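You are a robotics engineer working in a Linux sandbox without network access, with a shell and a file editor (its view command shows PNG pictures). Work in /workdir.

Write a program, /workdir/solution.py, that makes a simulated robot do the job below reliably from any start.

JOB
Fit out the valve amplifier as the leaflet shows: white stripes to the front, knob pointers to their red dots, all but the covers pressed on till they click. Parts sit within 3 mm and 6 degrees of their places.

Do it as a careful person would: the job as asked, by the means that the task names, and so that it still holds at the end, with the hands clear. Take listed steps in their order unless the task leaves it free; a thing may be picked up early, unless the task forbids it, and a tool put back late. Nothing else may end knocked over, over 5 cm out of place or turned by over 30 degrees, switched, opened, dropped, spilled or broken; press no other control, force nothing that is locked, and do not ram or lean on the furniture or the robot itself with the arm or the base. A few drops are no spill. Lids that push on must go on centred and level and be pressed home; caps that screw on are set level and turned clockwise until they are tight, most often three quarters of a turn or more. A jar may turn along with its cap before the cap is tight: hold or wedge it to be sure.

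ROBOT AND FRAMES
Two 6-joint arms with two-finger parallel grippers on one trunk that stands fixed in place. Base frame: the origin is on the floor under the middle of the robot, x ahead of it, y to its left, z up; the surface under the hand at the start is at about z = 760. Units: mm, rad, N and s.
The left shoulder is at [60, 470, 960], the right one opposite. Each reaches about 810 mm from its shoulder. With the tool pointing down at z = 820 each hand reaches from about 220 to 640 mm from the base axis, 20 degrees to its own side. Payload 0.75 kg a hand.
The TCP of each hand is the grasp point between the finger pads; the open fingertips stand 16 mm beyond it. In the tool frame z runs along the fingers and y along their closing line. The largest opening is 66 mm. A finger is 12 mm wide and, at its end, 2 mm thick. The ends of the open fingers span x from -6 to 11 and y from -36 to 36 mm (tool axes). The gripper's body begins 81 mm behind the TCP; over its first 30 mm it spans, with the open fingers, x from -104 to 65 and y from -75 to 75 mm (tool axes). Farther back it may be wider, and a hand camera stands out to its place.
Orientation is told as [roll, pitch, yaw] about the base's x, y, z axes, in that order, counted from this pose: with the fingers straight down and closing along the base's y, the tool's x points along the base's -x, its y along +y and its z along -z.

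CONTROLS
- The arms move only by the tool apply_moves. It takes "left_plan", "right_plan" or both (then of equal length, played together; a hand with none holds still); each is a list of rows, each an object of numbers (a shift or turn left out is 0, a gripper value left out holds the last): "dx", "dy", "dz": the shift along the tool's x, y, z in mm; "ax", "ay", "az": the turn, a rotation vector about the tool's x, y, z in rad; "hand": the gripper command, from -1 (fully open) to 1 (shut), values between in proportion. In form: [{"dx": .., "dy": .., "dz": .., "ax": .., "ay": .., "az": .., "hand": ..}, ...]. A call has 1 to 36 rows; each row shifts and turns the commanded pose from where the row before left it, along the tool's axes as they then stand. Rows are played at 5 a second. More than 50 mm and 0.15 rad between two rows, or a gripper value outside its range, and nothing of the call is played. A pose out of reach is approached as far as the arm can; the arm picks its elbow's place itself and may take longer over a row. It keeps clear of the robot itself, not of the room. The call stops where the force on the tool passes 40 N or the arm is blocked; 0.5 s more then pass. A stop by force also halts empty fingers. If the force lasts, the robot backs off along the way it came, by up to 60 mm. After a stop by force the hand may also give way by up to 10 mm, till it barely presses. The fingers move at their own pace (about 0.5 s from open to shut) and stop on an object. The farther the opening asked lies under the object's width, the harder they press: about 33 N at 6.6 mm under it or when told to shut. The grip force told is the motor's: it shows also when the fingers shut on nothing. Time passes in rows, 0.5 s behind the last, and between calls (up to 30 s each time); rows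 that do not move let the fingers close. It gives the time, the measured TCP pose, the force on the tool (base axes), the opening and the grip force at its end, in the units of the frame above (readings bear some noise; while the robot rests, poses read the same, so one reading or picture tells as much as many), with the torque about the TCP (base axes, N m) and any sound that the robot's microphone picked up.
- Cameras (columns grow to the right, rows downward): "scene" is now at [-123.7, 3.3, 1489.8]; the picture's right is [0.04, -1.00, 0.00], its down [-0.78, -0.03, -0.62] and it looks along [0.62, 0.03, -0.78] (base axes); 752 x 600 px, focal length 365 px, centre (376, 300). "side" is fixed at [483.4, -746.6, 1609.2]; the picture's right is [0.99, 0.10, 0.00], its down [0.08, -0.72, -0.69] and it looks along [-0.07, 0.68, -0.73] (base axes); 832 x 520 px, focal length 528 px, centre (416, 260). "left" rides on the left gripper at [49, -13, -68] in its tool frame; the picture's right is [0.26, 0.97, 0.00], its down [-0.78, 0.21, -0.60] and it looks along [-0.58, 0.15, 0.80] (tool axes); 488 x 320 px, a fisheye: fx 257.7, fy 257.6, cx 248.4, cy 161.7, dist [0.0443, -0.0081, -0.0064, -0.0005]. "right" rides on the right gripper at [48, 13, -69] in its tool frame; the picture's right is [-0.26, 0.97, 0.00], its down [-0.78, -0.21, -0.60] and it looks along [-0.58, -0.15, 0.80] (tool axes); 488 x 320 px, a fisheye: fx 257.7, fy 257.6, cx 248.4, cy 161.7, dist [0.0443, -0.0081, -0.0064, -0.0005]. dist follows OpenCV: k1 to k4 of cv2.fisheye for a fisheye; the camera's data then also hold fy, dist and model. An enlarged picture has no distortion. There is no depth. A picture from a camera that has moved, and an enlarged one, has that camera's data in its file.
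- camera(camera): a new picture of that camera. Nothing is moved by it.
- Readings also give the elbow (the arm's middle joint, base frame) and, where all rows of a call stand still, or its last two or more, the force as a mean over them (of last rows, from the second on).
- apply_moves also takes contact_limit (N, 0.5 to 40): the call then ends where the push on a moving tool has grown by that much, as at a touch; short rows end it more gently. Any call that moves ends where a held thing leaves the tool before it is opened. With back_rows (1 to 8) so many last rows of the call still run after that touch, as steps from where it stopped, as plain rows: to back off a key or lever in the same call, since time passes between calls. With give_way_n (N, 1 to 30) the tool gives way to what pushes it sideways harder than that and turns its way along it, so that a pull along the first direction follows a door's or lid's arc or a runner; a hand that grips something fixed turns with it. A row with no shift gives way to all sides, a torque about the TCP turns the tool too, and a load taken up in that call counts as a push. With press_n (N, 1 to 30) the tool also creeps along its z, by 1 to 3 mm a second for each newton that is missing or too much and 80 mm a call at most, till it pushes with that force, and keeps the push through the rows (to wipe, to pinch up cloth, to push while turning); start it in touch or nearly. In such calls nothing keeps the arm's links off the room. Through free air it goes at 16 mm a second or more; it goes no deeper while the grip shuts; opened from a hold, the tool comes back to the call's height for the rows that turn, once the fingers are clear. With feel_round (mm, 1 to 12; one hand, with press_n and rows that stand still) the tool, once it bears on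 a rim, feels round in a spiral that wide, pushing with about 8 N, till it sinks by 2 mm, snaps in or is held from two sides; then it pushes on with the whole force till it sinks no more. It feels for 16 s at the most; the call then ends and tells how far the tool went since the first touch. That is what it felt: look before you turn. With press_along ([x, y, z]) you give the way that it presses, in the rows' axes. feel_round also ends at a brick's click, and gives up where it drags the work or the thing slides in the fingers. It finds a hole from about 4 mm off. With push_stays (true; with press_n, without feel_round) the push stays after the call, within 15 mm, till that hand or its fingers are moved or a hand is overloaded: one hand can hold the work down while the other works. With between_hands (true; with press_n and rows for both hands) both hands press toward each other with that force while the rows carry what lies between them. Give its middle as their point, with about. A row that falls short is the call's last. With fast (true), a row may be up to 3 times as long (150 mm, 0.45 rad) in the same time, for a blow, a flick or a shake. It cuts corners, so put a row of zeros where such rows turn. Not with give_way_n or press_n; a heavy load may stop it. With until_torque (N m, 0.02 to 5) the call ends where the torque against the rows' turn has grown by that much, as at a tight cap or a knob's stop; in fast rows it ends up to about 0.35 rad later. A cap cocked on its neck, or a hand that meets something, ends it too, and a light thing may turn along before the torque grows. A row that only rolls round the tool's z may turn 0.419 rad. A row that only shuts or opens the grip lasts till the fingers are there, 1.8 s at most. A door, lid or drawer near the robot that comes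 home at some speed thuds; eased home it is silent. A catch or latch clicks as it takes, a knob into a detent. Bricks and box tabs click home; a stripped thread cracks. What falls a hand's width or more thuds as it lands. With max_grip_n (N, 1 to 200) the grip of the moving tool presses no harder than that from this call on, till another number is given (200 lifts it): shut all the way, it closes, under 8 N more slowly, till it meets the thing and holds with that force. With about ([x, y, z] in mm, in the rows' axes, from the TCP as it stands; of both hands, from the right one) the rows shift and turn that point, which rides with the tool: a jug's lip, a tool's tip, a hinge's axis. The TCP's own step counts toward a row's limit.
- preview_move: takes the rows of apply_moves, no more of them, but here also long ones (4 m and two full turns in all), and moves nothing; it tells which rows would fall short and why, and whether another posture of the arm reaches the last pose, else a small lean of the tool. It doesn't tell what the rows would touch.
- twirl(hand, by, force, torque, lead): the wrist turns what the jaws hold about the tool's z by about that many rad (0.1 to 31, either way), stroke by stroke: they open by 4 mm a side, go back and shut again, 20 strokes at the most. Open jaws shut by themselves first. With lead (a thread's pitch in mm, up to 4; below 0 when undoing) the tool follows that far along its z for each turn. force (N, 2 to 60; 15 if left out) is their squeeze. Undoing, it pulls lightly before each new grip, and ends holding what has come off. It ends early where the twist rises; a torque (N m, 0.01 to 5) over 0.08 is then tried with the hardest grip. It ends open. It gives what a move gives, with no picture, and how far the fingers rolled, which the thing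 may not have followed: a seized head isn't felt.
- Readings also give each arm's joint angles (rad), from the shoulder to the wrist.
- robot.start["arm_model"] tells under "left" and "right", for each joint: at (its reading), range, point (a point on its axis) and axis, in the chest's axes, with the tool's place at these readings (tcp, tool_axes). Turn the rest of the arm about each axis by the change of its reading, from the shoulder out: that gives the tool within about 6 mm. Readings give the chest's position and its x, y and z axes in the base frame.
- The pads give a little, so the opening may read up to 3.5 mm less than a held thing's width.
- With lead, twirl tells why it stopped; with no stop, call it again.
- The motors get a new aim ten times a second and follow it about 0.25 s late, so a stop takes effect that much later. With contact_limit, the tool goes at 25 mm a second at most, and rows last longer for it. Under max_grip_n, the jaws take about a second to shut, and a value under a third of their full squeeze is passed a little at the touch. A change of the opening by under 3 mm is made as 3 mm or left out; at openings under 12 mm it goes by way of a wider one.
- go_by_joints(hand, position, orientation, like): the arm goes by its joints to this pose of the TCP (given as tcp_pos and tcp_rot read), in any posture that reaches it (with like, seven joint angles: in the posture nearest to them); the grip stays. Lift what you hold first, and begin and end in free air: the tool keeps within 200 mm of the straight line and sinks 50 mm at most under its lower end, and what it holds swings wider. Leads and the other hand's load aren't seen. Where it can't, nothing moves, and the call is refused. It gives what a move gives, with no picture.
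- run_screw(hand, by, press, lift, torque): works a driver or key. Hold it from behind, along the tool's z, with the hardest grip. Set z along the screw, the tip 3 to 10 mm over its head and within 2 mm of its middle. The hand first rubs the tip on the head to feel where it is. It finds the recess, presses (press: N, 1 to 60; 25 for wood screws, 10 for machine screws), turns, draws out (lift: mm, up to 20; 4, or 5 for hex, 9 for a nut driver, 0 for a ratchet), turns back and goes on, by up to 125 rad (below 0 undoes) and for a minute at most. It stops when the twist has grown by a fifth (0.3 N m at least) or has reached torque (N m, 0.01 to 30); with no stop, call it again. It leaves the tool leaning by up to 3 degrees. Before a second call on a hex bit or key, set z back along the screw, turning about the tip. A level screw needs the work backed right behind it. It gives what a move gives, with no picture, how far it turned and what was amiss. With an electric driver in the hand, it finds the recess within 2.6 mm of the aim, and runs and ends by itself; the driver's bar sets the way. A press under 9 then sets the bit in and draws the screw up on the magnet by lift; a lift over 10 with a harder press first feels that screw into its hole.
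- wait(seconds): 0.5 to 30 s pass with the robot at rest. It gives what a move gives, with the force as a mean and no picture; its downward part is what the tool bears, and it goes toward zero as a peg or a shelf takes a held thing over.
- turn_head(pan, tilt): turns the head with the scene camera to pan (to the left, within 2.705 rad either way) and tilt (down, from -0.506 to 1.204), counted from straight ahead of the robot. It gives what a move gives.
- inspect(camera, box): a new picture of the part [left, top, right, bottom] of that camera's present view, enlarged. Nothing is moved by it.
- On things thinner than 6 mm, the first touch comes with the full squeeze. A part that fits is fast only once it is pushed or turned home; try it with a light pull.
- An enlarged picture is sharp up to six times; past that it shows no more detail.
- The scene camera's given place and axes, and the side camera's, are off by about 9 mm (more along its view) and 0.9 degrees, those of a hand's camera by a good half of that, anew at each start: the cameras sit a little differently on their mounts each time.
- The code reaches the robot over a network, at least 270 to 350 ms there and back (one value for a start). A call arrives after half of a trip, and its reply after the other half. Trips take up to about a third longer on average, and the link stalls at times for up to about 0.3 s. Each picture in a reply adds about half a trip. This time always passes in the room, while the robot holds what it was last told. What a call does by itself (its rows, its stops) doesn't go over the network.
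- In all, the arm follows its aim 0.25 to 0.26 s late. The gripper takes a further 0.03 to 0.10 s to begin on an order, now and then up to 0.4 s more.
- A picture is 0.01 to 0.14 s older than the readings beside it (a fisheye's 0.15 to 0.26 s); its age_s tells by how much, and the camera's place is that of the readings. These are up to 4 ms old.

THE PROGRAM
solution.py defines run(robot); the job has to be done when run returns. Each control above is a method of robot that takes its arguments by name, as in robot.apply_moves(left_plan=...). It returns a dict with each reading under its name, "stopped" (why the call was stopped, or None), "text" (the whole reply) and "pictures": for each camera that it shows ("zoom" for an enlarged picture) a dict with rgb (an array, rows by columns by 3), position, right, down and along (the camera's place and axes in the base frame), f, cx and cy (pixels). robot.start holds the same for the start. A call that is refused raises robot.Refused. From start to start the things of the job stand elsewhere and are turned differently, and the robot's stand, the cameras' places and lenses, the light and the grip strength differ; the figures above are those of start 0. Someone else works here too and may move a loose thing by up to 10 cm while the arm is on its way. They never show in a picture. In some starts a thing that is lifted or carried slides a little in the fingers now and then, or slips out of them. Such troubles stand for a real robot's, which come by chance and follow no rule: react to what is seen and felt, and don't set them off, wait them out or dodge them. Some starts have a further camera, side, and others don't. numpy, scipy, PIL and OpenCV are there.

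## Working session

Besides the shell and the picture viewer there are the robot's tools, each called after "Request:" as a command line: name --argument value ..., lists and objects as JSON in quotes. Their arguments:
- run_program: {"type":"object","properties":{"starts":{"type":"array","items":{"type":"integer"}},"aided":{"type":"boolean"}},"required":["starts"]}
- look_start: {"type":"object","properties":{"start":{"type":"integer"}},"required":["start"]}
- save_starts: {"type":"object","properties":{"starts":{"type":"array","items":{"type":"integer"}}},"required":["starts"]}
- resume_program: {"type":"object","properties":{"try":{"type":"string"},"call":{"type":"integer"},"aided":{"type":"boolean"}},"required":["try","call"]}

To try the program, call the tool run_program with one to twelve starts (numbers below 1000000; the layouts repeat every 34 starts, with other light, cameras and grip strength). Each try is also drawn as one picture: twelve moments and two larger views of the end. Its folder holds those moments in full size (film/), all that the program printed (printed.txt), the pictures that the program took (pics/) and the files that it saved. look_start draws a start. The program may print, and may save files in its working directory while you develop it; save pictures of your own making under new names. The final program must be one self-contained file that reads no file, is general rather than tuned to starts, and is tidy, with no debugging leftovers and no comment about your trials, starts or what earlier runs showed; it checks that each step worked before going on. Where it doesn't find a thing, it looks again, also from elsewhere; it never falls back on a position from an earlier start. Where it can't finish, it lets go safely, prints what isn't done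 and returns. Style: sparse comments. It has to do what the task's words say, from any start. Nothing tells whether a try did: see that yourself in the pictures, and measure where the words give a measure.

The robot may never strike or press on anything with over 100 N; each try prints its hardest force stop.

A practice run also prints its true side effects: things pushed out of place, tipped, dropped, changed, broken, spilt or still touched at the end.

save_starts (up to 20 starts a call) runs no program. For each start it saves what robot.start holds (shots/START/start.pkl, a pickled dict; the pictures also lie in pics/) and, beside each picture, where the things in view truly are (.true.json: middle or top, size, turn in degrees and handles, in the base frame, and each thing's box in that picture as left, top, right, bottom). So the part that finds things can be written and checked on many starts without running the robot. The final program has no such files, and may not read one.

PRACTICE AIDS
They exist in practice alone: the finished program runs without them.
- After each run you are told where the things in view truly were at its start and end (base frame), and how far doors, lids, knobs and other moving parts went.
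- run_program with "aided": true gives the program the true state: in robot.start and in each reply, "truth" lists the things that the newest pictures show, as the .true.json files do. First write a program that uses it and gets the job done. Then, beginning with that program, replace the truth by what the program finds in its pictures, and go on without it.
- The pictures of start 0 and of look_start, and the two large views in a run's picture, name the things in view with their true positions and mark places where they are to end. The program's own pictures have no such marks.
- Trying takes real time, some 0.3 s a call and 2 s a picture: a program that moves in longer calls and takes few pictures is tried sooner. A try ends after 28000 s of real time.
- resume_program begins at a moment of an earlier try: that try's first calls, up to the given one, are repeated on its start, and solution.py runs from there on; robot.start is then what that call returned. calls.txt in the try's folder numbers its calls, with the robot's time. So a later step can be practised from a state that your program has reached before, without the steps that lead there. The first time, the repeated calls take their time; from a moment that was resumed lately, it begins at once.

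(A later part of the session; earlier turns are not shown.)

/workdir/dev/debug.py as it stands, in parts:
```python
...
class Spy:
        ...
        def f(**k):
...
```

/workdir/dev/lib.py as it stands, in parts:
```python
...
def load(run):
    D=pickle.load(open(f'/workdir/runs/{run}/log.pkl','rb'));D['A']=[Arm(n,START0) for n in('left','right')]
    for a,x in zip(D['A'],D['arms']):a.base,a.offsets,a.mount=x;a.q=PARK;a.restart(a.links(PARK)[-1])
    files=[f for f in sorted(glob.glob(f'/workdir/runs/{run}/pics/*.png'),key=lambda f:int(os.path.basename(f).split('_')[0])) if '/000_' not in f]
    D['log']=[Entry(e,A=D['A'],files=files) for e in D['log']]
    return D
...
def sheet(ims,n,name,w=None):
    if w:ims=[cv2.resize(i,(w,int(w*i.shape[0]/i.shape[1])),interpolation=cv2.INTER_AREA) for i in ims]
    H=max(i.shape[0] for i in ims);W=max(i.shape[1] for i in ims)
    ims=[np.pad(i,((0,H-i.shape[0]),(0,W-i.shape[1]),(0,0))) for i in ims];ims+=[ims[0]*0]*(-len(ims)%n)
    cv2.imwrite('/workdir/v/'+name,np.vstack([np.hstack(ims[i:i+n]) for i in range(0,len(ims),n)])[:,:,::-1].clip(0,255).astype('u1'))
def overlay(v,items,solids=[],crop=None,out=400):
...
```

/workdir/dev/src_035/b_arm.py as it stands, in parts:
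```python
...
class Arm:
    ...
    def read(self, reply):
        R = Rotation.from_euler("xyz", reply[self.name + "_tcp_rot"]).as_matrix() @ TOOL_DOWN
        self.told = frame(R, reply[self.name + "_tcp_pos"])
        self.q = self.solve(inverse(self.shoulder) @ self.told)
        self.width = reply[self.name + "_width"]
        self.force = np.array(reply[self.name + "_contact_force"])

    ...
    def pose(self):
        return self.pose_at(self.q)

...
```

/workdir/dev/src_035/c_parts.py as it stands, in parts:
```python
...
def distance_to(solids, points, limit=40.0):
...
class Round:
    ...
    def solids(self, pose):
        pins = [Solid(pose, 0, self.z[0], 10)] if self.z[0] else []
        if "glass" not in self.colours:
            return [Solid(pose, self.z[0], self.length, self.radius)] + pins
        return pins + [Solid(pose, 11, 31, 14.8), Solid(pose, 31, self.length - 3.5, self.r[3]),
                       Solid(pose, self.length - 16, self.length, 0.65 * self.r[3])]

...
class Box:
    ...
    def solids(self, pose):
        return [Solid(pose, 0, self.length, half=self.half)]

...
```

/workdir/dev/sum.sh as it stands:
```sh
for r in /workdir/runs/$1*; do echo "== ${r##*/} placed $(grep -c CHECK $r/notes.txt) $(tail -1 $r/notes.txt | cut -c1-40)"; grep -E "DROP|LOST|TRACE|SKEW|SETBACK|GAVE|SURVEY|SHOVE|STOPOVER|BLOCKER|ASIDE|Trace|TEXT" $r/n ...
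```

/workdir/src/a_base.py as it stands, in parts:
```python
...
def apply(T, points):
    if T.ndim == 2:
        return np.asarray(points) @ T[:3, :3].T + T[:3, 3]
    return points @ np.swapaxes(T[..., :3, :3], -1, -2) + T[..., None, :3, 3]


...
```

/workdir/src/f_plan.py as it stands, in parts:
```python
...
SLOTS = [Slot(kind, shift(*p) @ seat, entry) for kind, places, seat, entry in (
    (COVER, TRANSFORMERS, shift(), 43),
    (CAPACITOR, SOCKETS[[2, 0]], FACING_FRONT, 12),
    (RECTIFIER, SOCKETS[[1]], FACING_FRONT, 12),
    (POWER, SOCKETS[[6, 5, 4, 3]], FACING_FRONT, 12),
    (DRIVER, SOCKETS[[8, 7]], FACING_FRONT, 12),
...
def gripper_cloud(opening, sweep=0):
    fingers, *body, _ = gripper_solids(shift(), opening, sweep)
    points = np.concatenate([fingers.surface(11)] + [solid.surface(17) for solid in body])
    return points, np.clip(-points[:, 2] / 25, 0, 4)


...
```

Request:
run_program --starts '[2050,2051,2052,2053,2054,2055,2056,2057,2058,2059]'

```text
start 2050: the program ran to its end; ended at 2271 s after 1364 calls; force stops 0; side effects: none; picture: runs/040_start2050/film.png
truly, at the start (base frame, mm): transformer cover middle [587.0, -231.0, 792.0], turned -101.0 degrees; transformer cover middle [566.0, -339.0, 792.0], turned -101.0 degrees; power valve middle [414.0, 376.0, 811.0], turned -88.0 degrees; power valve middle [511.0, 307.0, 811.0], turned -88.0 degrees; power valve middle [468.0, 245.0, 783.0], turned 163.0 degrees; power valve middle [606.0, 310.0, 811.0], turned -88.0 degrees; driver valve middle [425.0, 249.0, 799.0], turned -158.0 degrees; driver valve middle [509.0, 379.0, 799.0], turned -88.0 degrees; rectifier valve middle [608.0, 238.0, 817.0], turned -88.0 degrees; capacitor middle [416.0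, 304.0, 801.0], turned -88.0 degrees; capacitor middle [611.0, 398.0, 803.0], turned -156.0 degrees; valve shield middle [513.0, -186.0, 786.0], turned 73.0 degrees; valve shield middle [475.0, -374.0, 786.0], turned -3.0 degrees; amplifier knob middle [409.0, -181.0, 776.0], turned -101.0 degrees; amplifier knob middle [395.0, -250.0, 776.0], turned -101.0 degrees; amplifier knob middle [382.0, -319.0, 776.0], turned -101.0 degrees
truly, at the end (base frame, mm): transformer cover middle [547.0, -78.0, 828.0], turned -90.0 degrees; transformer cover middle [546.0, 129.0, 828.0], turned 0.0 degrees; power valve middle [480.0, 118.0, 847.0], turned -90.0 degrees; power valve middle [480.0, 56.0, 847.0], turned -90.0 degrees; power valve middle [480.0, -68.0, 847.0], turned -89.0 degrees; power valve middle [480.0, -6.0, 847.0], turned -89.0 degrees; driver valve middle [416.0, 78.0, 835.0], turned -90.0 degrees; driver valve middle [416.0, -28.0, 835.0], turned -90.0 degrees; rectifier valve middle [547.0, 25.0, 853.0], turned -89.0 degrees; capacitor middle [547.0, 72.0, 837.0], turned -90.0 degrees; capacitor middle [547.0, -22.0, 837.0], turned -89.0 degrees; valve shield middle [416.0, -28.0, 838.0], turned 47.0 degrees; valve shield middle [416.0, 78.0, 838.0], turned -120.0 degrees; amplifier knob middle [414.0, 133.0, 816.0], turned -88.0 degrees; amplifier knob middle [414.0, 25.0, 816.0], turned -91.0 degrees; amplifier knob middle [414.0, -83.0, 816.0], turned -90.0 degrees

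start 2051: the program ran to its end; ended at 2083 s after 1272 calls; force stops 0; side effects: none; picture: runs/040_start2051/film.png
truly, at the start (base frame, mm): transformer cover middle [483.0, -158.0, 792.0], turned -95.0 degrees; transformer cover middle [473.0, -268.0, 792.0], turned -95.0 degrees; power valve middle [280.0, 447.0, 811.0], turned -90.0 degrees; power valve middle [388.0, 344.0, 782.0], turned -75.0 degrees; power valve middle [375.0, 303.0, 811.0], turned -90.0 degrees; power valve middle [470.0, 374.0, 811.0], turned -90.0 degrees; driver valve middle [280.0, 303.0, 799.0], turned -90.0 degrees; driver valve middle [375.0, 447.0, 799.0], turned -90.0 degrees; rectifier valve middle [470.0, 302.0, 817.0], turned -90.0 degrees; capacitor middle [295.0, 335.0, 783.0], turned -85.0 degrees; capacitor middle [503.0, 448.0, 783.0], turned -7.0 degrees; valve shield middle [361.0, -174.0, 786.0], turned -109.0 degrees; valve shield middle [382.0, -275.0, 802.0], turned -95.0 degrees; amplifier knob middle [300.0, -127.0, 776.0], turned -95.0 degrees; amplifier knob middle [294.0, -197.0, 776.0], turned -95.0 degrees; amplifier knob middle [288.0, -267.0, 776.0], turned -95.0 degrees
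truly, at the end (base frame, mm): transformer cover middle [447.0, 178.0, 828.0], turned 0.0 degrees; transformer cover middle [446.0, -29.0, 828.0], turned 180.0 degrees; power valve middle [380.0, 106.0, 847.0], turned -90.0 degrees; power valve middle [380.0, 168.0, 847.0], turned -89.0 degrees; power valve middle [380.0, 44.0, 847.0], turned -91.0 degrees; power valve middle [380.0, -18.0, 847.0], turned -90.0 degrees; driver valve middle [316.0, 22.0, 835.0], turned -91.0 degrees; driver valve middle [316.0, 128.0, 835.0], turned -91.0 degrees; rectifier valve middle [447.0, 75.0, 853.0], turned -90.0 degrees; capacitor middle [447.0, 28.0, 837.0], turned -90.0 degrees; capacitor middle [447.0, 122.0, 837.0], turned -90.0 degrees; valve shield middle [316.0, 128.0, 838.0], turned -146.0 degrees; valve shield middle [316.0, 22.0, 838.0], turned -47.0 degrees; amplifier knob middle [314.0, -33.0, 816.0], turned -91.0 degrees; amplifier knob middle [314.0, 75.0, 816.0], turned -91.0 degrees; amplifier knob middle [314.0, 183.0, 816.0], turned -93.0 degrees

start 2052: the program ran to its end; ended at 2393 s after 1404 calls; force stops 0; side effects: none; picture: runs/040_start2052/film.png
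truly, at the start (base frame, mm): transformer cover middle [472.0, -167.0, 792.0], turned -88.0 degrees; transformer cover middle [477.0, -277.0, 792.0], turned -88.0 degrees; power valve middle [285.0, 427.0, 811.0], turned -90.0 degrees; power valve middle [380.0, 355.0, 811.0], turned -90.0 degrees; power valve middle [360.0, 308.0, 782.0], turned 127.0 degrees; power valve middle [475.0, 355.0, 811.0], turned -90.0 degrees; driver valve middle [316.0, 338.0, 783.0], turned 169.0 degrees; driver valve middle [380.0, 427.0, 799.0], turned -90.0 degrees; rectifier valve middle [475.0, 283.0, 817.0], turned -90.0 degrees; capacitor middle [349.0, 359.0, 783.0], turned 0.0 degrees; capacitor middle [455.0, 458.0, 783.0], turned 130.0 degrees; valve shield middle [350.0, -191.0, 786.0], turned 20.0 degrees; valve shield middle [363.0, -263.0, 786.0], turned -13.0 degrees; amplifier knob middle [305.0, -140.0, 776.0], turned -84.0 degrees; amplifier knob middle [290.0, -229.0, 776.0], turned -88.0 degrees; amplifier knob middle [292.0, -299.0, 776.0], turned -88.0 degrees
truly, at the end (base frame, mm): transformer cover middle [447.0, 178.0, 828.0], turned 0.0 degrees; transformer cover middle [446.0, -29.0, 828.0], turned 0.0 degrees; power valve middle [380.0, 44.0, 847.0], turned -90.0 degrees; power valve middle [380.0, 106.0, 847.0], turned -90.0 degrees; power valve middle [380.0, 168.0, 847.0], turned -90.0 degrees; power valve middle [380.0, -18.0, 847.0], turned -89.0 degrees; driver valve middle [316.0, 128.0, 835.0], turned -90.0 degrees; driver valve middle [316.0, 22.0, 835.0], turned -89.0 degrees; rectifier valve middle [447.0, 75.0, 853.0], turned -90.0 degrees; capacitor middle [447.0, 122.0, 837.0], turned -90.0 degrees; capacitor middle [447.0, 28.0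, 837.0], turned -89.0 degrees; valve shield middle [316.0, 22.0, 838.0], turned -32.0 degrees; valve shield middle [316.0, 128.0, 838.0], turned -77.0 degrees; amplifier knob middle [314.0, 75.0, 816.0], turned -91.0 degrees; amplifier knob middle [314.0, 183.0, 816.0], turned -90.0 degrees; amplifier knob middle [314.0, -33.0, 816.0], turned -90.0 degrees

start 2053: the program ran to its end; ended at 2102 s after 1276 calls; force stops 0; side effects: none; picture: runs/040_start2053/film.png
truly, at the start (base frame, mm): transformer cover middle [573.0, -237.0, 792.0], turned -91.0 degrees; transformer cover middle [572.0, -347.0, 792.0], turned -91.0 degrees; power valve middle [382.0, 315.0, 811.0], turned -85.0 degrees; power valve middle [483.0, 252.0, 811.0], turned -85.0 degrees; power valve middle [489.0, 180.0, 811.0], turned -85.0 degrees; power valve middle [577.0, 260.0, 811.0], turned -85.0 degrees; driver valve middle [394.0, 172.0, 799.0], turned -85.0 degrees; driver valve middle [476.0, 323.0, 799.0], turned -85.0 degrees; rectifier valve middle [584.0, 188.0, 817.0], turned -85.0 degrees; capacitor middle [391.0, 277.0, 783.0], turned 68.0 degrees; capacitor middle [527.0, 344.0, 783.0], turned 15.0 degrees; valve shield middle [456.0, -301.0, 786.0], turned -29.0 degrees; valve shield middle [482.0, -361.0, 802.0], turned -91.0 degrees; amplifier knob middle [388.0, -220.0, 776.0], turned -91.0 degrees; amplifier knob middle [388.0, -290.0, 776.0], turned -91.0 degrees; amplifier knob middle [387.0, -360.0, 776.0], turned -91.0 degrees
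truly, at the end (base frame, mm): transformer cover middle [546.0, -128.0, 828.0], turned -89.0 degrees; transformer cover middle [547.0, 78.0, 828.0], turned 0.0 degrees; power valve middle [480.0, -56.0, 847.0], turned -90.0 degrees; power valve middle [480.0, 6.0, 847.0], turned -90.0 degrees; power valve middle [480.0, 68.0, 847.0], turned -90.0 degrees; power valve middle [480.0, -118.0, 847.0], turned -91.0 degrees; driver valve middle [416.0, -78.0, 835.0], turned -90.0 degrees; driver valve middle [416.0, 28.0, 835.0], turned -90.0 degrees; rectifier valve middle [547.0, -25.0, 853.0], turned -89.0 degrees; capacitor middle [547.0, 22.0, 837.0], turned -90.0 degrees; capacitor middle [547.0, -72.0, 837.0], turned -89.0 degrees; valve shield middle [416.0, -78.0, 838.0], turned -104.0 degrees; valve shield middle [416.0, 28.0, 838.0], turned -120.0 degrees; amplifier knob middle [414.0, -133.0, 816.0], turned -90.0 degrees; amplifier knob middle [414.0, 83.0, 816.0], turned -90.0 degrees; amplifier knob middle [414.0, -25.0, 816.0], turned -89.0 degrees

start 2054: the program ran to its end; ended at 2462 s after 1516 calls; force stops 0; side effects: none; picture: runs/040_start2054/film.png
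truly, at the start (base frame, mm): transformer cover middle [575.0, -108.0, 792.0], turned -89.0 degrees; transformer cover middle [572.0, -199.0, 792.0], turned -165.0 degrees; power valve middle [363.0, 610.0, 775.0], turned 92.0 degrees; power valve middle [480.0, 405.0, 811.0], turned -90.0 degrees; power valve middle [465.0, 307.0, 783.0], turned 20.0 degrees; power valve middle [575.0, 405.0, 811.0], turned -90.0 degrees; driver valve middle [385.0, 333.0, 799.0], turned -90.0 degrees; driver valve middle [480.0, 477.0, 799.0], turned -90.0 degrees; rectifier valve middle [575.0, 333.0, 817.0], turned -90.0 degrees; capacitor middle [388.0, 441.0, 783.0], turned 54.0 degrees; capacitor middle [615.0, 463.0, 783.0], turned -31.0 degrees; valve shield middle [450.0, -158.0, 786.0], turned -127.0 degrees; valve shield middle [580.0, -276.0, 786.0], turned -167.0 degrees; amplifier knob middle [390.0, -96.0, 776.0], turned -89.0 degrees; amplifier knob middle [391.0, -166.0, 776.0], turned -89.0 degrees; amplifier knob middle [406.0, -222.0, 776.0], turned 19.0 degrees
truly, at the end (base frame, mm): transformer cover middle [547.0, 22.0, 828.0], turned -90.0 degrees; transformer cover middle [547.0, 228.0, 828.0], turned -90.0 degrees; power valve middle [480.0, 156.0, 847.0], turned -90.0 degrees; power valve middle [480.0, 32.0, 847.0], turned -89.0 degrees; power valve middle [480.0, 218.0, 847.0], turned -90.0 degrees; power valve middle [480.0, 94.0, 847.0], turned -90.0 degrees; driver valve middle [416.0, 178.0, 835.0], turned -89.0 degrees; driver valve middle [416.0, 72.0, 835.0], turned -90.0 degrees; rectifier valve middle [547.0, 125.0, 853.0], turned -90.0 degrees; capacitor middle [547.0, 172.0, 837.0], turned -91.0 degrees; capacitor middle [547.0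, 78.0, 837.0], turned -89.0 degrees; valve shield middle [416.0, 72.0, 838.0], turned -92.0 degrees; valve shield middle [416.0, 178.0, 838.0], turned -151.0 degrees; amplifier knob middle [414.0, 233.0, 816.0], turned -89.0 degrees; amplifier knob middle [414.0, 125.0, 816.0], turned -91.0 degrees; amplifier knob middle [414.0, 17.0, 816.0], turned -90.0 degrees

start 2055: the program ran to its end; ended at 2401 s after 1442 calls; force stops 0; side effects: none; picture: runs/040_start2055/film.png
truly, at the start (base frame, mm): transformer cover middle [570.0, -255.0, 792.0], turned -90.0 degrees; transformer cover middle [570.0, -365.0, 792.0], turned -90.0 degrees; power valve middle [401.0, 321.0, 811.0], turned -86.0 degrees; power valve middle [501.0, 255.0, 811.0], turned -86.0 degrees; power valve middle [505.0, 183.0, 811.0], turned -86.0 degrees; power valve middle [607.0, 290.0, 782.0], turned -108.0 degrees; driver valve middle [411.0, 177.0, 799.0], turned -86.0 degrees; driver valve middle [496.0, 327.0, 799.0], turned -86.0 degrees; rectifier valve middle [600.0, 189.0, 817.0], turned -86.0 degrees; capacitor middle [380.0, 231.0, 783.0], turned 16.0 degrees; capacitor middle [591.0, 333.0, 801.0], turned -87.0 degrees; valve shield middle [489.0, -278.0, 786.0], turned -60.0 degrees; valve shield middle [495.0, -421.0, 786.0], turned -45.0 degrees; amplifier knob middle [398.0, -223.0, 776.0], turned -74.0 degrees; amplifier knob middle [385.0, -310.0, 776.0], turned -90.0 degrees; amplifier knob middle [379.0, -393.0, 776.0], turned -28.0 degrees
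truly, at the end (base frame, mm): transformer cover middle [546.0, -128.0, 828.0], turned -90.0 degrees; transformer cover middle [546.0, 79.0, 828.0], turned -90.0 degrees; power valve middle [480.0, -56.0, 847.0], turned -90.0 degrees; power valve middle [480.0, 6.0, 847.0], turned -90.0 degrees; power valve middle [480.0, 68.0, 847.0], turned -90.0 degrees; power valve middle [480.0, -118.0, 847.0], turned -91.0 degrees; driver valve middle [416.0, 28.0, 835.0], turned -90.0 degrees; driver valve middle [416.0, -78.0, 835.0], turned -91.0 degrees; rectifier valve middle [547.0, -25.0, 853.0], turned -90.0 degrees; capacitor middle [547.0, -72.0, 837.0], turned -90.0 degrees; capacitor middle [547.0, 22.0, 837.0], turned -90.0 degrees; valve shield middle [416.0, 28.0, 838.0], turned 26.0 degrees; valve shield middle [416.0, -78.0, 838.0], turned 121.0 degrees; amplifier knob middle [414.0, -133.0, 816.0], turned -89.0 degrees; amplifier knob middle [414.0, -25.0, 816.0], turned -89.0 degrees; amplifier knob middle [414.0, 83.0, 816.0], turned -90.0 degrees

start 2056: the program ran to its end; ended at 2082 s after 1283 calls; force stops 0; side effects: none; picture: runs/040_start2056/film.png
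truly, at the start (base frame, mm): transformer cover middle [469.0, -289.0, 792.0], turned -170.0 degrees; transformer cover middle [470.0, -415.0, 792.0], turned -90.0 degrees; power valve middle [320.0, 289.0, 811.0], turned -96.0 degrees; power valve middle [408.0, 208.0, 811.0], turned -96.0 degrees; power valve middle [400.0, 137.0, 811.0], turned -96.0 degrees; power valve middle [502.0, 199.0, 811.0], turned -96.0 degrees; driver valve middle [322.0, 115.0, 783.0], turned -101.0 degrees; driver valve middle [379.0, 249.0, 783.0], turned -151.0 degrees; rectifier valve middle [495.0, 127.0, 817.0], turned -96.0 degrees; capacitor middle [313.0, 218.0, 801.0], turned -96.0 degrees; capacitor middle [522.0, 299.0, 783.0], turned -155.0 degrees; valve shield middle [348.0, -354.0, 786.0], turned 44.0 degrees; valve shield middle [400.0, -417.0, 786.0], turned 177.0 degrees; amplifier knob middle [286.0, -271.0, 776.0], turned -141.0 degrees; amplifier knob middle [285.0, -360.0, 776.0], turned -90.0 degrees; amplifier knob middle [285.0, -430.0, 776.0], turned -90.0 degrees
truly, at the end (base frame, mm): transformer cover middle [447.0, 29.0, 828.0], turned 180.0 degrees; transformer cover middle [446.0, -178.0, 828.0], turned -90.0 degrees; power valve middle [380.0, -106.0, 847.0], turned -90.0 degrees; power valve middle [380.0, -44.0, 847.0], turned -90.0 degrees; power valve middle [380.0, -168.0, 847.0], turned -90.0 degrees; power valve middle [380.0, 18.0, 847.0], turned -91.0 degrees; driver valve middle [316.0, -22.0, 835.0], turned -90.0 degrees; driver valve middle [316.0, -128.0, 835.0], turned -90.0 degrees; rectifier valve middle [447.0, -75.0, 853.0], turned -90.0 degrees; capacitor middle [447.0, -28.0, 837.0], turned -90.0 degrees; capacitor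 middle [447.0, -122.0, 837.0], turned -90.0 degrees; valve shield middle [316.0, -128.0, 838.0], turned -93.0 degrees; valve shield middle [316.0, -22.0, 838.0], turned -46.0 degrees; amplifier knob middle [314.0, -75.0, 816.0], turned -91.0 degrees; amplifier knob middle [314.0, 33.0, 816.0], turned -91.0 degrees; amplifier knob middle [314.0, -183.0, 816.0], turned -90.0 degrees

start 2057: the program ran to its end; ended at 2130 s after 1295 calls; force stops 0; side effects: none; picture: runs/040_start2057/film.png
truly, at the start (base frame, mm): transformer cover middle [524.0, -114.0, 792.0], turned -90.0 degrees; transformer cover middle [525.0, -224.0, 792.0], turned -90.0 degrees; power valve middle [342.0, 487.0, 811.0], turned -88.0 degrees; power valve middle [439.0, 418.0, 811.0], turned -88.0 degrees; power valve middle [423.0, 317.0, 783.0], turned -5.0 degrees; power valve middle [534.0, 421.0, 811.0], turned -88.0 degrees; driver valve middle [346.0, 343.0, 799.0], turned -88.0 degrees; driver valve middle [437.0, 490.0, 799.0], turned -88.0 degrees; rectifier valve middle [536.0, 349.0, 817.0], turned -88.0 degrees; capacitor middle [344.0, 415.0, 801.0], turned -88.0 degrees; capacitor middle [532.0, 493.0, 801.0], turned -88.0 degrees; valve shield middle [398.0, -151.0, 786.0], turned 69.0 degrees; valve shield middle [466.0, -205.0, 786.0], turned 65.0 degrees; amplifier knob middle [320.0, -84.0, 776.0], turned -7.0 degrees; amplifier knob middle [340.0, -171.0, 776.0], turned -90.0 degrees; amplifier knob middle [340.0, -241.0, 776.0], turned -90.0 degrees
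truly, at the end (base frame, mm): transformer cover middle [496.0, 22.0, 828.0], turned -90.0 degrees; transformer cover middle [497.0, 228.0, 828.0], turned 0.0 degrees; power valve middle [430.0, 156.0, 847.0], turned -90.0 degrees; power valve middle [430.0, 32.0, 847.0], turned -90.0 degrees; power valve middle [430.0, 218.0, 847.0], turned -89.0 degrees; power valve middle [430.0, 94.0, 847.0], turned -90.0 degrees; driver valve middle [366.0, 72.0, 835.0], turned -90.0 degrees; driver valve middle [366.0, 178.0, 835.0], turned -90.0 degrees; rectifier valve middle [497.0, 125.0, 853.0], turned -90.0 degrees; capacitor middle [497.0, 78.0, 837.0], turned -90.0 degrees; capacitor middle [497.0, 172.0, 837.0], turned -90.0 degrees; valve shield middle [366.0, 72.0, 838.0], turned -29.0 degrees; valve shield middle [366.0, 178.0, 838.0], turned 171.0 degrees; amplifier knob middle [364.0, 233.0, 816.0], turned -90.0 degrees; amplifier knob middle [364.0, 125.0, 816.0], turned -89.0 degrees; amplifier knob middle [364.0, 17.0, 816.0], turned -90.0 degrees

start 2058: the program ran to its end; ended at 1924 s after 1158 calls; force stops 0; side effects: none; picture: runs/040_start2058/film.png
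truly, at the start (base frame, mm): transformer cover middle [520.0, -305.0, 792.0], turned -90.0 degrees; transformer cover middle [534.0, -433.0, 792.0], turned -85.0 degrees; power valve middle [335.0, 287.0, 811.0], turned -94.0 degrees; power valve middle [425.0, 209.0, 811.0], turned -94.0 degrees; power valve middle [420.0, 137.0, 811.0], turned -94.0 degrees; power valve middle [520.0, 203.0, 811.0], turned -94.0 degrees; driver valve middle [325.0, 144.0, 799.0], turned -94.0 degrees; driver valve middle [430.0, 281.0, 799.0], turned -94.0 degrees; rectifier valve middle [515.0, 131.0, 817.0], turned -94.0 degrees; capacitor middle [371.0, 230.0, 783.0], turned 123.0 degrees; capacitor middle [487.0, 293.0, 783.0], turned 45.0 degrees; valve shield middle [446.0, -293.0, 786.0], turned 120.0 degrees; valve shield middle [453.0, -368.0, 786.0], turned 99.0 degrees; amplifier knob middle [335.0, -290.0, 776.0], turned -90.0 degrees; amplifier knob middle [317.0, -359.0, 776.0], turned 102.0 degrees; amplifier knob middle [330.0, -410.0, 776.0], turned -88.0 degrees
truly, at the end (base frame, mm): transformer cover middle [496.0, -178.0, 828.0], turned 0.0 degrees; transformer cover middle [496.0, 28.0, 828.0], turned 90.0 degrees; power valve middle [430.0, -106.0, 847.0], turned -89.0 degrees; power valve middle [430.0, 18.0, 847.0], turned -90.0 degrees; power valve middle [430.0, -168.0, 847.0], turned -91.0 degrees; power valve middle [430.0, -44.0, 847.0], turned -91.0 degrees; driver valve middle [365.0, -128.0, 835.0], turned -90.0 degrees; driver valve middle [366.0, -22.0, 835.0], turned -90.0 degrees; rectifier valve middle [497.0, -75.0, 853.0], turned -90.0 degrees; capacitor middle [497.0, -28.0, 837.0], turned -90.0 degrees; capacitor middle [497.0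, -122.0, 837.0], turned -90.0 degrees; valve shield middle [366.0, -22.0, 838.0], turned -147.0 degrees; valve shield middle [365.0, -128.0, 839.0], turned -121.0 degrees; amplifier knob middle [364.0, -75.0, 816.0], turned -89.0 degrees; amplifier knob middle [364.0, 33.0, 816.0], turned -91.0 degrees; amplifier knob middle [364.0, -183.0, 816.0], turned -90.0 degrees

start 2059: the program ran to its end; ended at 2523 s after 1486 calls; force stops 0; side effects: none; picture: runs/040_start2059/film.png
truly, at the start (base frame, mm): transformer cover middle [470.0, -223.0, 792.0], turned -90.0 degrees; transformer cover middle [469.0, -333.0, 792.0], turned -90.0 degrees; power valve middle [285.0, 377.0, 811.0], turned -90.0 degrees; power valve middle [380.0, 305.0, 811.0], turned -90.0 degrees; power valve middle [380.0, 233.0, 811.0], turned -90.0 degrees; power valve middle [475.0, 305.0, 811.0], turned -90.0 degrees; driver valve middle [285.0, 233.0, 799.0], turned -90.0 degrees; driver valve middle [380.0, 377.0, 799.0], turned -90.0 degrees; rectifier valve middle [448.0, 178.0, 778.0], turned -88.0 degrees; capacitor middle [328.0, 324.0, 783.0], turned -68.0 degrees; capacitor middle [437.0, 366.0, 783.0], turned -26.0 degrees; valve shield middle [396.0, -206.0, 786.0], turned -105.0 degrees; valve shield middle [372.0, -299.0, 786.0], turned 122.0 degrees; amplifier knob middle [285.0, -206.0, 776.0], turned -90.0 degrees; amplifier knob middle [284.0, -276.0, 776.0], turned -90.0 degrees; amplifier knob middle [275.0, -360.0, 776.0], turned -156.0 degrees
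truly, at the end (base frame, mm): transformer cover middle [447.0, 129.0, 828.0], turned 0.0 degrees; transformer cover middle [447.0, -79.0, 828.0], turned -180.0 degrees; power valve middle [380.0, 56.0, 847.0], turned -90.0 degrees; power valve middle [380.0, -6.0, 847.0], turned -90.0 degrees; power valve middle [380.0, 118.0, 847.0], turned -90.0 degrees; power valve middle [380.0, -68.0, 847.0], turned -89.0 degrees; driver valve middle [316.0, -28.0, 835.0], turned -90.0 degrees; driver valve middle [316.0, 78.0, 835.0], turned -91.0 degrees; rectifier valve middle [447.0, 25.0, 853.0], turned -89.0 degrees; capacitor middle [447.0, 72.0, 837.0], turned -90.0 degrees; capacitor middle [447.0, -22.0, 837.0], turned -90.0 degrees; valve shield middle [316.0, -28.0, 838.0], turned -116.0 degrees; valve shield middle [316.0, 78.0, 838.0], turned -157.0 degrees; amplifier knob middle [314.0, 25.0, 816.0], turned -90.0 degrees; amplifier knob middle [314.0, -83.0, 816.0], turned -89.0 degrees; amplifier knob middle [314.0, 133.0, 816.0], turned -92.0 degrees
```

```bash
cd /workdir; cat > dev/sum2.sh <<'EOF'
sh /workdir/dev/sum.sh $1 120 ${2:-8} | grep -vE "SURVEY missing min|^==.*xx" | sed -E 's/^(== [^ ]+).*/\1/'; for r in /workdir/runs/$1*; do echo -n "${r##*start}: $(grep -c 'heard: snap' $r/notes.txt)/$(grep -c thud $r/notes.txt)/$(grep -c 'pop' $r/notes.txt) "; done; echo "(snaps/thuds/pops)"
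EOF
sh dev/sum2.sh 040; tail -48 runs/040_start2058/notes.txt | cut -c1-130 | grep -vE "fit " | grep -vE "FINAL (power|cap|trans|rect|ampl)"; grep -E "(CHECK|FINAL) ampl" runs/040_start2051/notes.txt
```

```text
== 040_start2050
[393|59] TRACE [ 90. -360. 15.] missing valve shield last driver valve [ 28.4 354.2 39.9] 0.37
[432|61] TRACE [ 58. -216. 15.] missing last valve shield [ 39.5 -188.1 26.2] 0.47
[489|66] ASIDE valve shield [ 25.2 -212.8 26.1] 0
[497|68] SETBACK transformer cover the part sits in the hand otherwise than planned
[497|68] ASIDE valve shield [ -7.2 -241. 7.7] 0
[567|71] TRACE [ 106. -248. 15.] missing transformer cover last valve shield [ -7.7 -241.3 42.2] 0.47
[605|74] TRACE [ 74. -312. 15.] missing last transformer cover [ 44.3 -300.6 32.2] 0.63
== 040_start2051
[1482|120] STOPOVER 12.83 inf [-132. 0. 0.]
== 040_start2052
[623|95] BLOCKER power valve [ -0.5 280.1 52. ]
[673|98] ASIDE power valve [ -0.5 208.1 9.7] 11
[1760|150] STOPOVER 11.41 inf [-132. -100. 0.]
== 040_start2053
[1442|109] STOPOVER 11.82 30.47 [-132. 25. 0.]
== 040_start2054
[293|59] ASIDE valve shield [ 1.1 -394.1 25.7] 0
[1874|105] STOPOVER 16.45 inf [-132. -100. 0.]
== 040_start2055
[302|61] ASIDE valve shield [ -23.2 -333.2 76. ] 0
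[474|64] TEXT appl stopped in row 5 (right hand): the held thing left the tool; the commanded pose is now the measured o
[475|64] SETBACK transformer cover the arm was stopped on its way
[522|66] TRACE [-126. -560. 15.] missing transformer cover last valve shield [ -23.9 -333.3 42.6] 0.44
[559|68] TRACE [ 58. -232. 15.] missing transformer cover last valve shield [ -23.9 -333.3 42.6] 0.44
[603|69] TRACE [ -94. -688. 15.] missing transformer cover last valve shield [ -23.9 -333.3 42.6] 0.44
[640|71] TRACE [ -30. -656. 15.] missing transformer cover last valve shield [ -23.9 -333.3 42.6] 0.44
== 040_start2056
[449|69] ASIDE driver valve [ 32.9 -241.4 23.3] 0
== 040_start2057
[1359|94] STOPOVER 14.13 30.8 [-132. -100. 0.]
[1688|102] SETBACK valve shield the part is no longer there
== 040_start2058
[1895|120] TEXT appl heard: pop
== 040_start2059
[548|73] SETBACK capacitor the part sits in the hand otherwise than planned
[972|89] BLOCKER power valve [ -0. 208.2 52.2]
[1002|91] ASIDE power valve [ 94.7 208.2 9.6] 11
[1089|98] SHOVE rectifier valve [ 67.2 153.7 18.9] [30. 0.6 0. ] 45.01 [ 0.3 -0.3 -0.9] [ 0.4 0.9 -0.2] [-4.6 3.3 1.7]
[1812|131] STOPOVER 13.55 31.85 [-132. 0. 0.]
[2273|142] TRACE [ 26. -336. 15.] missing last valve shield [ 47. -347.7 27. ] 0.5
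2050: 14/0/0 2051: 14/0/0 2052: 14/0/0 2053: 14/0/0 2054: 14/0/0 2055: 14/0/0 2056: 14/0/0 2057: 14/0/0 2058: 14/0/1 2059: 14/0/0 (snaps/thuds/pops)
[1842|119] study 0.51 True 16.19
[1842|119] PLAN valve shield [ 20.2 -293.6 27.2] lying True right 4.02 h41/t45
[1858|120] pick pick [-0.2 0.5 0.3 -0.1 -0.3 0.2] [-4.2 -2.6 2.5]
[1858|120] settled 0 [ 0.5 -0.2 -0.1]
[1861|120] width 35.2
[1865|120] PLAN valve shield [ 21.2 -293.2 56.8] lying True right 3.6 h40/t45
[1882|120] settled 2 [ 0.1 -0.6 -0.1]
[1885|120] probe 0 [ 0.4 1.3 -4.3 0.1 0.1 0.3] [ 1.4 -0.4 1.7]
[1891|120] down [-1.8 1.1 1.5 0.6 0.3 -0.2] [-1.6 0.3 3.2]
[1894|120] press 8 [-0.1 -0.5 -0.9] [ 0.2 0.1 -0.5] F [2.5 5.5 6.8]
[1895|120] TEXT appl heard: pop
[1896|120] press 16 [ 0. -0.9 -1.1] [-0.2 -0.2 0.1] F [ 1.8 3.3 15.1]
[1898|120] TEXT appl heard: snap
[1899|120] press 23 [ 0.1 -0.9 -1.3] [-0. -0.7 0.3] F [ 2. 3.3 17.2]
[1915|120] CHECK valve shield True True [-0. -0. 0.1] 0.0
[1915|121] FINAL valve shield False [-0. 0.2 -0.6] 0.0 -0.0
[1915|121] FINAL valve shield False [-0. -0. 0.1] 0.0 -0.0
[1590|123] CHECK amplifier knob True False [0.1 0.1 1.4] -1.66
[1626|123] CHECK amplifier knob True True [0. 0.1 0.4] -1.67
[1695|125] CHECK amplifier knob True False [0.1 0.2 1.7] 0.46
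[1733|126] CHECK amplifier knob True True [0.1 0. 0.5] 0.14
[1799|127] CHECK amplifier knob True False [ 0.1 -0.1 1.4] -1.14
[1840|127] CHECK amplifier knob True True [ 0. -0. 0.3] -0.66
[2074|136] FINAL amplifier knob False [0. 0.1 0.4] -1.7 0.0
[2074|136] FINAL amplifier knob False [0. 0. 0.5] 0.08 -0.02
[2074|136] FINAL amplifier knob False [ 0. -0. 0.3] -0.61 -0.01
```

```bash
cd /workdir; ls dev; grep -l "log.pkl" dev/e*.py; tail -42 runs/040_start2058/calls.txt | cut -c1-170; grep -h "heard" runs/0[34]*/notes.txt | sed 's/.*heard/heard/' | sort | uniq -c; grep -B3 -A3 "heard: pop" runs/0[234]*/notes.txt | cut -c1-140 | head -70
```

```text
cal.pkl
debug.py
e10.py
e11.py
e12.py
e13.py
e14.py
e15.py
e16.py
e17.py
e18.py
e2.py
e3.py
e4.py
e5.py
e6.py
e7.py
e8.py
e9.py
ed.py
fake.py
j.py
kin.py
lib.py
mk.sh
mk11.py
mksv.py
rig0.py
src_035
sum.sh
sum2.sh
t_a.py
t_b.py
t_c.py
t_d.py
t_find.py
t_find2.py
t_find3.py
vis.py
x0.py
dev/e7.py
dev/e8.py
1117 1872.5 s wait
1118 1872.9 s inspect
1119 1873.5 s inspect
1120 1875.2 s apply_moves
1121 1876.6 s wait
1122 1877.9 s apply_moves
1123 1879.2 s wait
1124 1880.8 s apply_moves
1125 1882.2 s wait
1126 1883.9 s apply_moves
1127 1885.3 s wait
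1128 1889.2 s apply_moves
1129 1890.6 s wait
1130 1892.1 s apply_moves
1131 1893.5 s wait
1132 1895.1 s apply_moves
1133 1896.5 s wait
1134 1898.0 s apply_moves
1135 1899.4 s wait
1136 1900.9 s apply_moves
1137 1902.2 s wait
1138 1903.5 s apply_moves
1139 1904.9 s wait
1140 1907.4 s apply_moves
1141 1908.8 s wait
1142 1913.2 s apply_moves
1143 1914.6 s wait
1144 1915.0 s inspect
1145 1915.6 s inspect
1146 1916.2 s inspect
1147 1916.8 s inspect
1148 1917.3 s inspect
1149 1918.0 s inspect
1150 1918.6 s inspect
1151 1919.2 s inspect
1152 1919.8 s inspect
1153 1920.5 s inspect
1154 1921.1 s inspect
1155 1921.7 s inspect
1156 1922.3 s inspect
1157 1922.9 s inspect
1158 1923.5 s inspect
      4 heard: pop
    792 heard: snap
     24 heard: thud
      1 heard: thud stopped in row 5 (right hand): the held thing left the tool; the commanded pose is now the measured one
      1 heard: thud, thud, thud
      1 heard: thud, thud, thud stopped in row 6 (left hand): the held thing left the tool; the commanded pose is now the measured one
runs/021_start8/notes.txt-[958|31] down [-1.5 -1.1 1.1 -0.5 -0.1 0.4] [0. 0.5 2.5]
runs/021_start8/notes.txt-[960|31] press 7 [-0.1 -0.3 -0.4] [ 0.2 -0.1 -0.3] F [-0.4 0.3 7.1]
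runs/021_start8/notes.txt-[962|31] press 14 [-0.1 -0.5 -0.7] [ 0.1 -0.2 -0. ] F [1.8 2.6 9.6]
runs/021_start8/notes.txt:[964|31] TEXT heard: pop
runs/021_start8/notes.txt-[964|31] press 20 [-0.5 -1. -1.2] [-0.2 0. -0.2] F [ 4.7 4.4 15.4]
runs/021_start8/notes.txt-[966|31] TEXT heard: snap
runs/021_start8/notes.txt-[966|31] press 26 [-0.6 -1.2 -1.4] [-0.2 0. -0.2] F [ 4. 3.1 21. ]
--
runs/029_start10/notes.txt-[2447|146] TEXT wait hardest press of base, trunk or arm so far: 38 N
runs/029_start10/notes.txt-[2447|146] press 29 [-0.5 -0.1 -0.9] [ 0.1 -0.2 0.2] F [ 4.4 7.6 19.6]
runs/029_start10/notes.txt-[2448|146] TEXT appl heard: snap hardest press of base, trunk or arm so far: 38 N
runs/029_start10/notes.txt:[2449|146] TEXT wait heard: pop hardest press of base, trunk or arm so far: 38 N
runs/029_start10/notes.txt-[2449|146] press 35 [-1. -2.1 -6.8] [-0.9 0.4 -0.1] F [ 7.8 9.5 26.2]
runs/029_start10/notes.txt-[2451|146] TEXT appl hardest press of base, trunk or arm so far: 38 N
runs/029_start10/notes.txt-[2452|146] TEXT wait hardest press of base, trunk or arm so far: 38 N
--
runs/030_start14/notes.txt-[2118|138] ASIDE valve shield [ -39.7 -231.4 27. ] 0
runs/030_start14/notes.txt-[2132|138] fit 92 [-3.2 1.1 2.4 0.8 1.4 -0.1] 0.14 99 0.01 0.06
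runs/030_start14/notes.txt-[2132|138] PLAN valve shield [ -35.9 -262.4 63.5] lying True right 5.7 h13/t90 h42/t0
runs/030_start14/notes.txt:[2139|139] TEXT appl heard: pop
runs/030_start14/notes.txt-[2148|139] fit 93 [-0.3 1.2 1.5 0.9 4.2 -0. ] 0.16 286 0.0 0.69 0.56
runs/030_start14/notes.txt-[2148|139] SETBACK valve shield the part is not where the hand took it
runs/030_start14/notes.txt-[2148|139] PLAN valve shield [-62.5 -68.2 162.6] lying True right 5.7 h13/t90 h56/t0
--
runs/037_start1022/notes.txt-[1608|136] pick pick [-0.5 -0.7 2.5 0.1 0.2 -0.2] [0.7 0.4 2.3]
runs/037_start1022/notes.txt-[1613|136] settled 2 [-0. 0.3 0.2]
runs/037_start1022/notes.txt-[1616|136] width 26.9
runs/037_start1022/notes.txt:[1618|136] TEXT appl heard: pop
runs/037_start1022/notes.txt-[1619|136] press -8 [ 2.1 4.2 12.8] [ 2.2 -1.5 0.1] F [-1.1 1.1 -3.5]
runs/037_start1022/notes.txt-[1625|136] SETBACK power valve the part clicked home askew
runs/037_start1022/notes.txt-[1625|136] PLAN power valve [ 0. -93. 88.8] up True right 0.27 h53/t15
--
runs/037_start1028/notes.txt-[806|75] pick pick [-0.8 -0.4 0.1 0. -0.1 -0.5] [1.8 2. 3. ]
runs/037_start1028/notes.txt-[806|75] settled 0 [0.8 0.4 0.3]
runs/037_start1028/notes.txt-[809|75] width 27.9
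runs/037_start1028/notes.txt:[811|75] TEXT wait heard: pop
runs/037_start1028/notes.txt-[811|75] press -8 [ 3.6 4.1 19.2] [ 2.9 -2.7 -0.1] F [ 0.1 -0.2 -4. ]
runs/037_start1028/notes.txt-[817|75] SETBACK capacitor the part clicked home askew
runs/037_start1028/notes.txt-[817|75] PLAN capacitor [ 67.3 -47.1 78.3] up True right 1.1 h53/t30
--
runs/040_start2058/notes.txt-[1885|120] probe 0 [ 0.4 1.3 -4.3 0.1 0.1 0.3] [ 1.4 -0.4 1.7]
runs/040_start2058/notes.txt-[1891|120] down [-1.8 1.1 1.5 0.6 0.3 -0.2] [-1.6 0.3 3.2]
runs/040_start2058/notes.txt-[1894|120] press 8 [-0.1 -0.5 -0.9] [ 0.2 0.1 -0.5] F [2.5 5.5 6.8]
runs/040_start2058/notes.txt:[1895|120] TEXT appl heard: pop
runs/040_start2058/notes.txt-[1896|120] press 16 [ 0. -0.9 -1.1] [-0.2 -0.2 0.1] F [ 1.8 3.3 15.1]
runs/040_start2058/notes.txt-[1898|120] TEXT appl heard: snap
runs/040_start2058/notes.txt-[1899|120] press 23 [ 0.1 -0.9 -1.3] [-0. -0.7 0.3] F [ 2. 3.3 17.2]
```

```bash
cd /workdir && cat > /tmp/a.py <<'EOF'
exec(open('dev/lib.py').read())
D=load('040_start2058')
for p in D['presses'][-3:]:
    T=p['pose']@p['hold'];print(p['arm'],p['force'],T[:3,3]-SLOTS[-1].pose[:3,3],T[:3,2]*100,p['F'],p['T'],'tool z',p['pose'][:3,2],'y',p['pose'][:3,1])
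pts=apply(p['pose'],gripper_cloud(37)[0])
for s in SLOTS[:-1]:print(s.kind.name,s.pose[:2,3],distance_to(s.kind.solids(s.pose),pts).min().round(1))
n=len(D['fits']);idx=[i for i,f in enumerate(D['fits']) if f['kind'] in('valve shield','driver valve')]
print([(i,D['fits'][i]['kind'][:6],int(D['log'][D['fits'][i]['views'][0]]['t'])) for i in idx])
ims=[overlay(D['log'][D['fits'][idx[-1]]['views'][0]]['v'],[],[],(np.array([-64,-53,70.]),170),600),overlay(D['log'][D['fits'][idx[-2]]['views'][0]]['v'],[],[],(np.array([-64,53,70.]),170),600)]
sheet(ims,2,'a.png')
EOF
python3 /tmp/a.py; grep -E "CHECK driver" runs/040_start2058/notes.txt; grep -h "CHECK valve shield" runs/0{39,40}*/notes.txt | sed 's/.*shield//' | tr '\n' ';'
```

```text
right 8 [-1.57 -1.79  0.61] [  0.76  -0.12 100.  ] [2.5 5.5 6.8] [0.02, -0.18, -0.14] tool z [ 0.19  0.68 -0.71] y [ 0.96 -0.27 -0.01]
right 16 [-1.44 -2.4   0.36] [  0.53   0.37 100.  ] [ 1.8  3.3 15.1] [0.03, -0.19, -0.19] tool z [ 0.19  0.68 -0.71] y [ 0.96 -0.27 -0.  ]
right 23 [-1.07 -2.29  0.21] [ -0.05   0.18 100.  ] [ 2.   3.3 17.2] [-0.04, -0.13, -0.04] tool z [ 0.19  0.68 -0.71] y [ 0.96 -0.26  0.  ]
transformer cover [ 67.  103.2] 40.0
transformer cover [  67.  -103.2] 40.0
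capacitor [ 67. -47.] 40.0
capacitor [67. 47.] 40.0
rectifier valve [67.  0.] 40.0
power valve [  0. -93.] 15.9
power valve [  0. -31.] 32.1
power valve [ 0. 31.] 40.0
power valve [ 0. 93.] 40.0
driver valve [-64. -53.] 2.9
driver valve [-64.  53.] 40.0
amplifier knob [-66. 108.] 40.0
amplifier knob [-66.   0.] 34.8
amplifier knob [ -66. -108.] 27.0
valve shield [-64.  53.] 40.0
[(43, 'driver', 1152), (44, 'driver', 1166), (45, 'driver', 1172), (46, 'driver', 1222), (47, 'driver', 1234), (48, 'driver', 1248), (49, 'driver', 1255), (50, 'driver', 1296), (68, 'valve ', 1655), (69, 'valve ', 1702), (70, 'valve ', 1716), (71, 'valve ', 1733), (72, 'valve ', 1759), (73, 'valve ', 1765), (74, 'valve ', 1807), (75, 'valve ', 1807), (76, 'valve ', 1850), (77, 'valve ', 1864), (78, 'valve ', 1872), (79, 'valve ', 1914), (92, 'valve ', 1914), (93, 'valve ', 1914)]
[1223|104] CHECK driver valve True True [0.1 0.1 0.8] -0.09
[1296|106] CHECK driver valve True True [0.1 0.3 0.8] -0.03
 True True [ 0. 0. -0.3] 0.0; True False [ 0.1 -0. 1. ] 0.0; True True [ 0. -0.1 -0.2] 0.0; True True [ 0. 0. -0.2] 0.0; True True [ 0. -0.1 -0.2] 0.0; True True [ 0. 0.1 -0.2] 0.0; True True [ 0. 0.1 -0.3] 0.0; True True [ 0. 0.1 -0.1] 0.0; True True [ 0. 0. -0.2] 0.0; True True [ 0. -0.1 -0.1] 0.0; True True [ 0. -0. -0.1] 0.0; True True [ 0. 0.1 -0.5] 0.0; True True [-0. 0. -0.6] 0.0; True True [-0. 0.2 -0.2] 0.0; True True [ 0. 0.1 -0.2] 0.0; True True [-0. 0.1 -0.2] 0.0; True True [ 0. 0. -0.2] 0.0; True True [ 0. 0.1 -0.1] 0.0; True True [ 0. 0. -0.2] 0.0; True True [ 0. 0. -0.1] 0.0; True True [ 0. 0. -0.1] 0.0; True True [ 0. -0. -0.2] 0.0; True True [ 0. 0.1 -0.3] 0.0; True True [-0. 0.1 -0.5] 0.0; True True [ 0. 0.1 -0.5] 0.0; True True [ 0. -0.1 -0.5] 0.0; True True [-0. -0.1 -0.4] 0.0; True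 True [ 0. 0.1 -0.3] 0.0; True True [ 0. -0. -0.3] 0.0; True True [-0. 0.1 -0.3] 0.0; True True [-0. 0.2 -0.5] 0.0; True True [-0. 0.1 -0.5] 0.0; True True [ 0. 0.1 -0.5] 0.0; True True [ 0. 0.2 -0.5] 0.0; True True [ 0. 0.1 -0.4] 0.0; True True [ 0. 0. -0.2] 0.0; True True [-0. 0.1 -0.3] 0.0; True True [-0. 0.2 -0.6] 0.0; True True [-0. -0. 0.1] 0.0; True True [ 0. 0. -0.4] 0.0; True True [ 0. 0. -0.4] 0.0;
```

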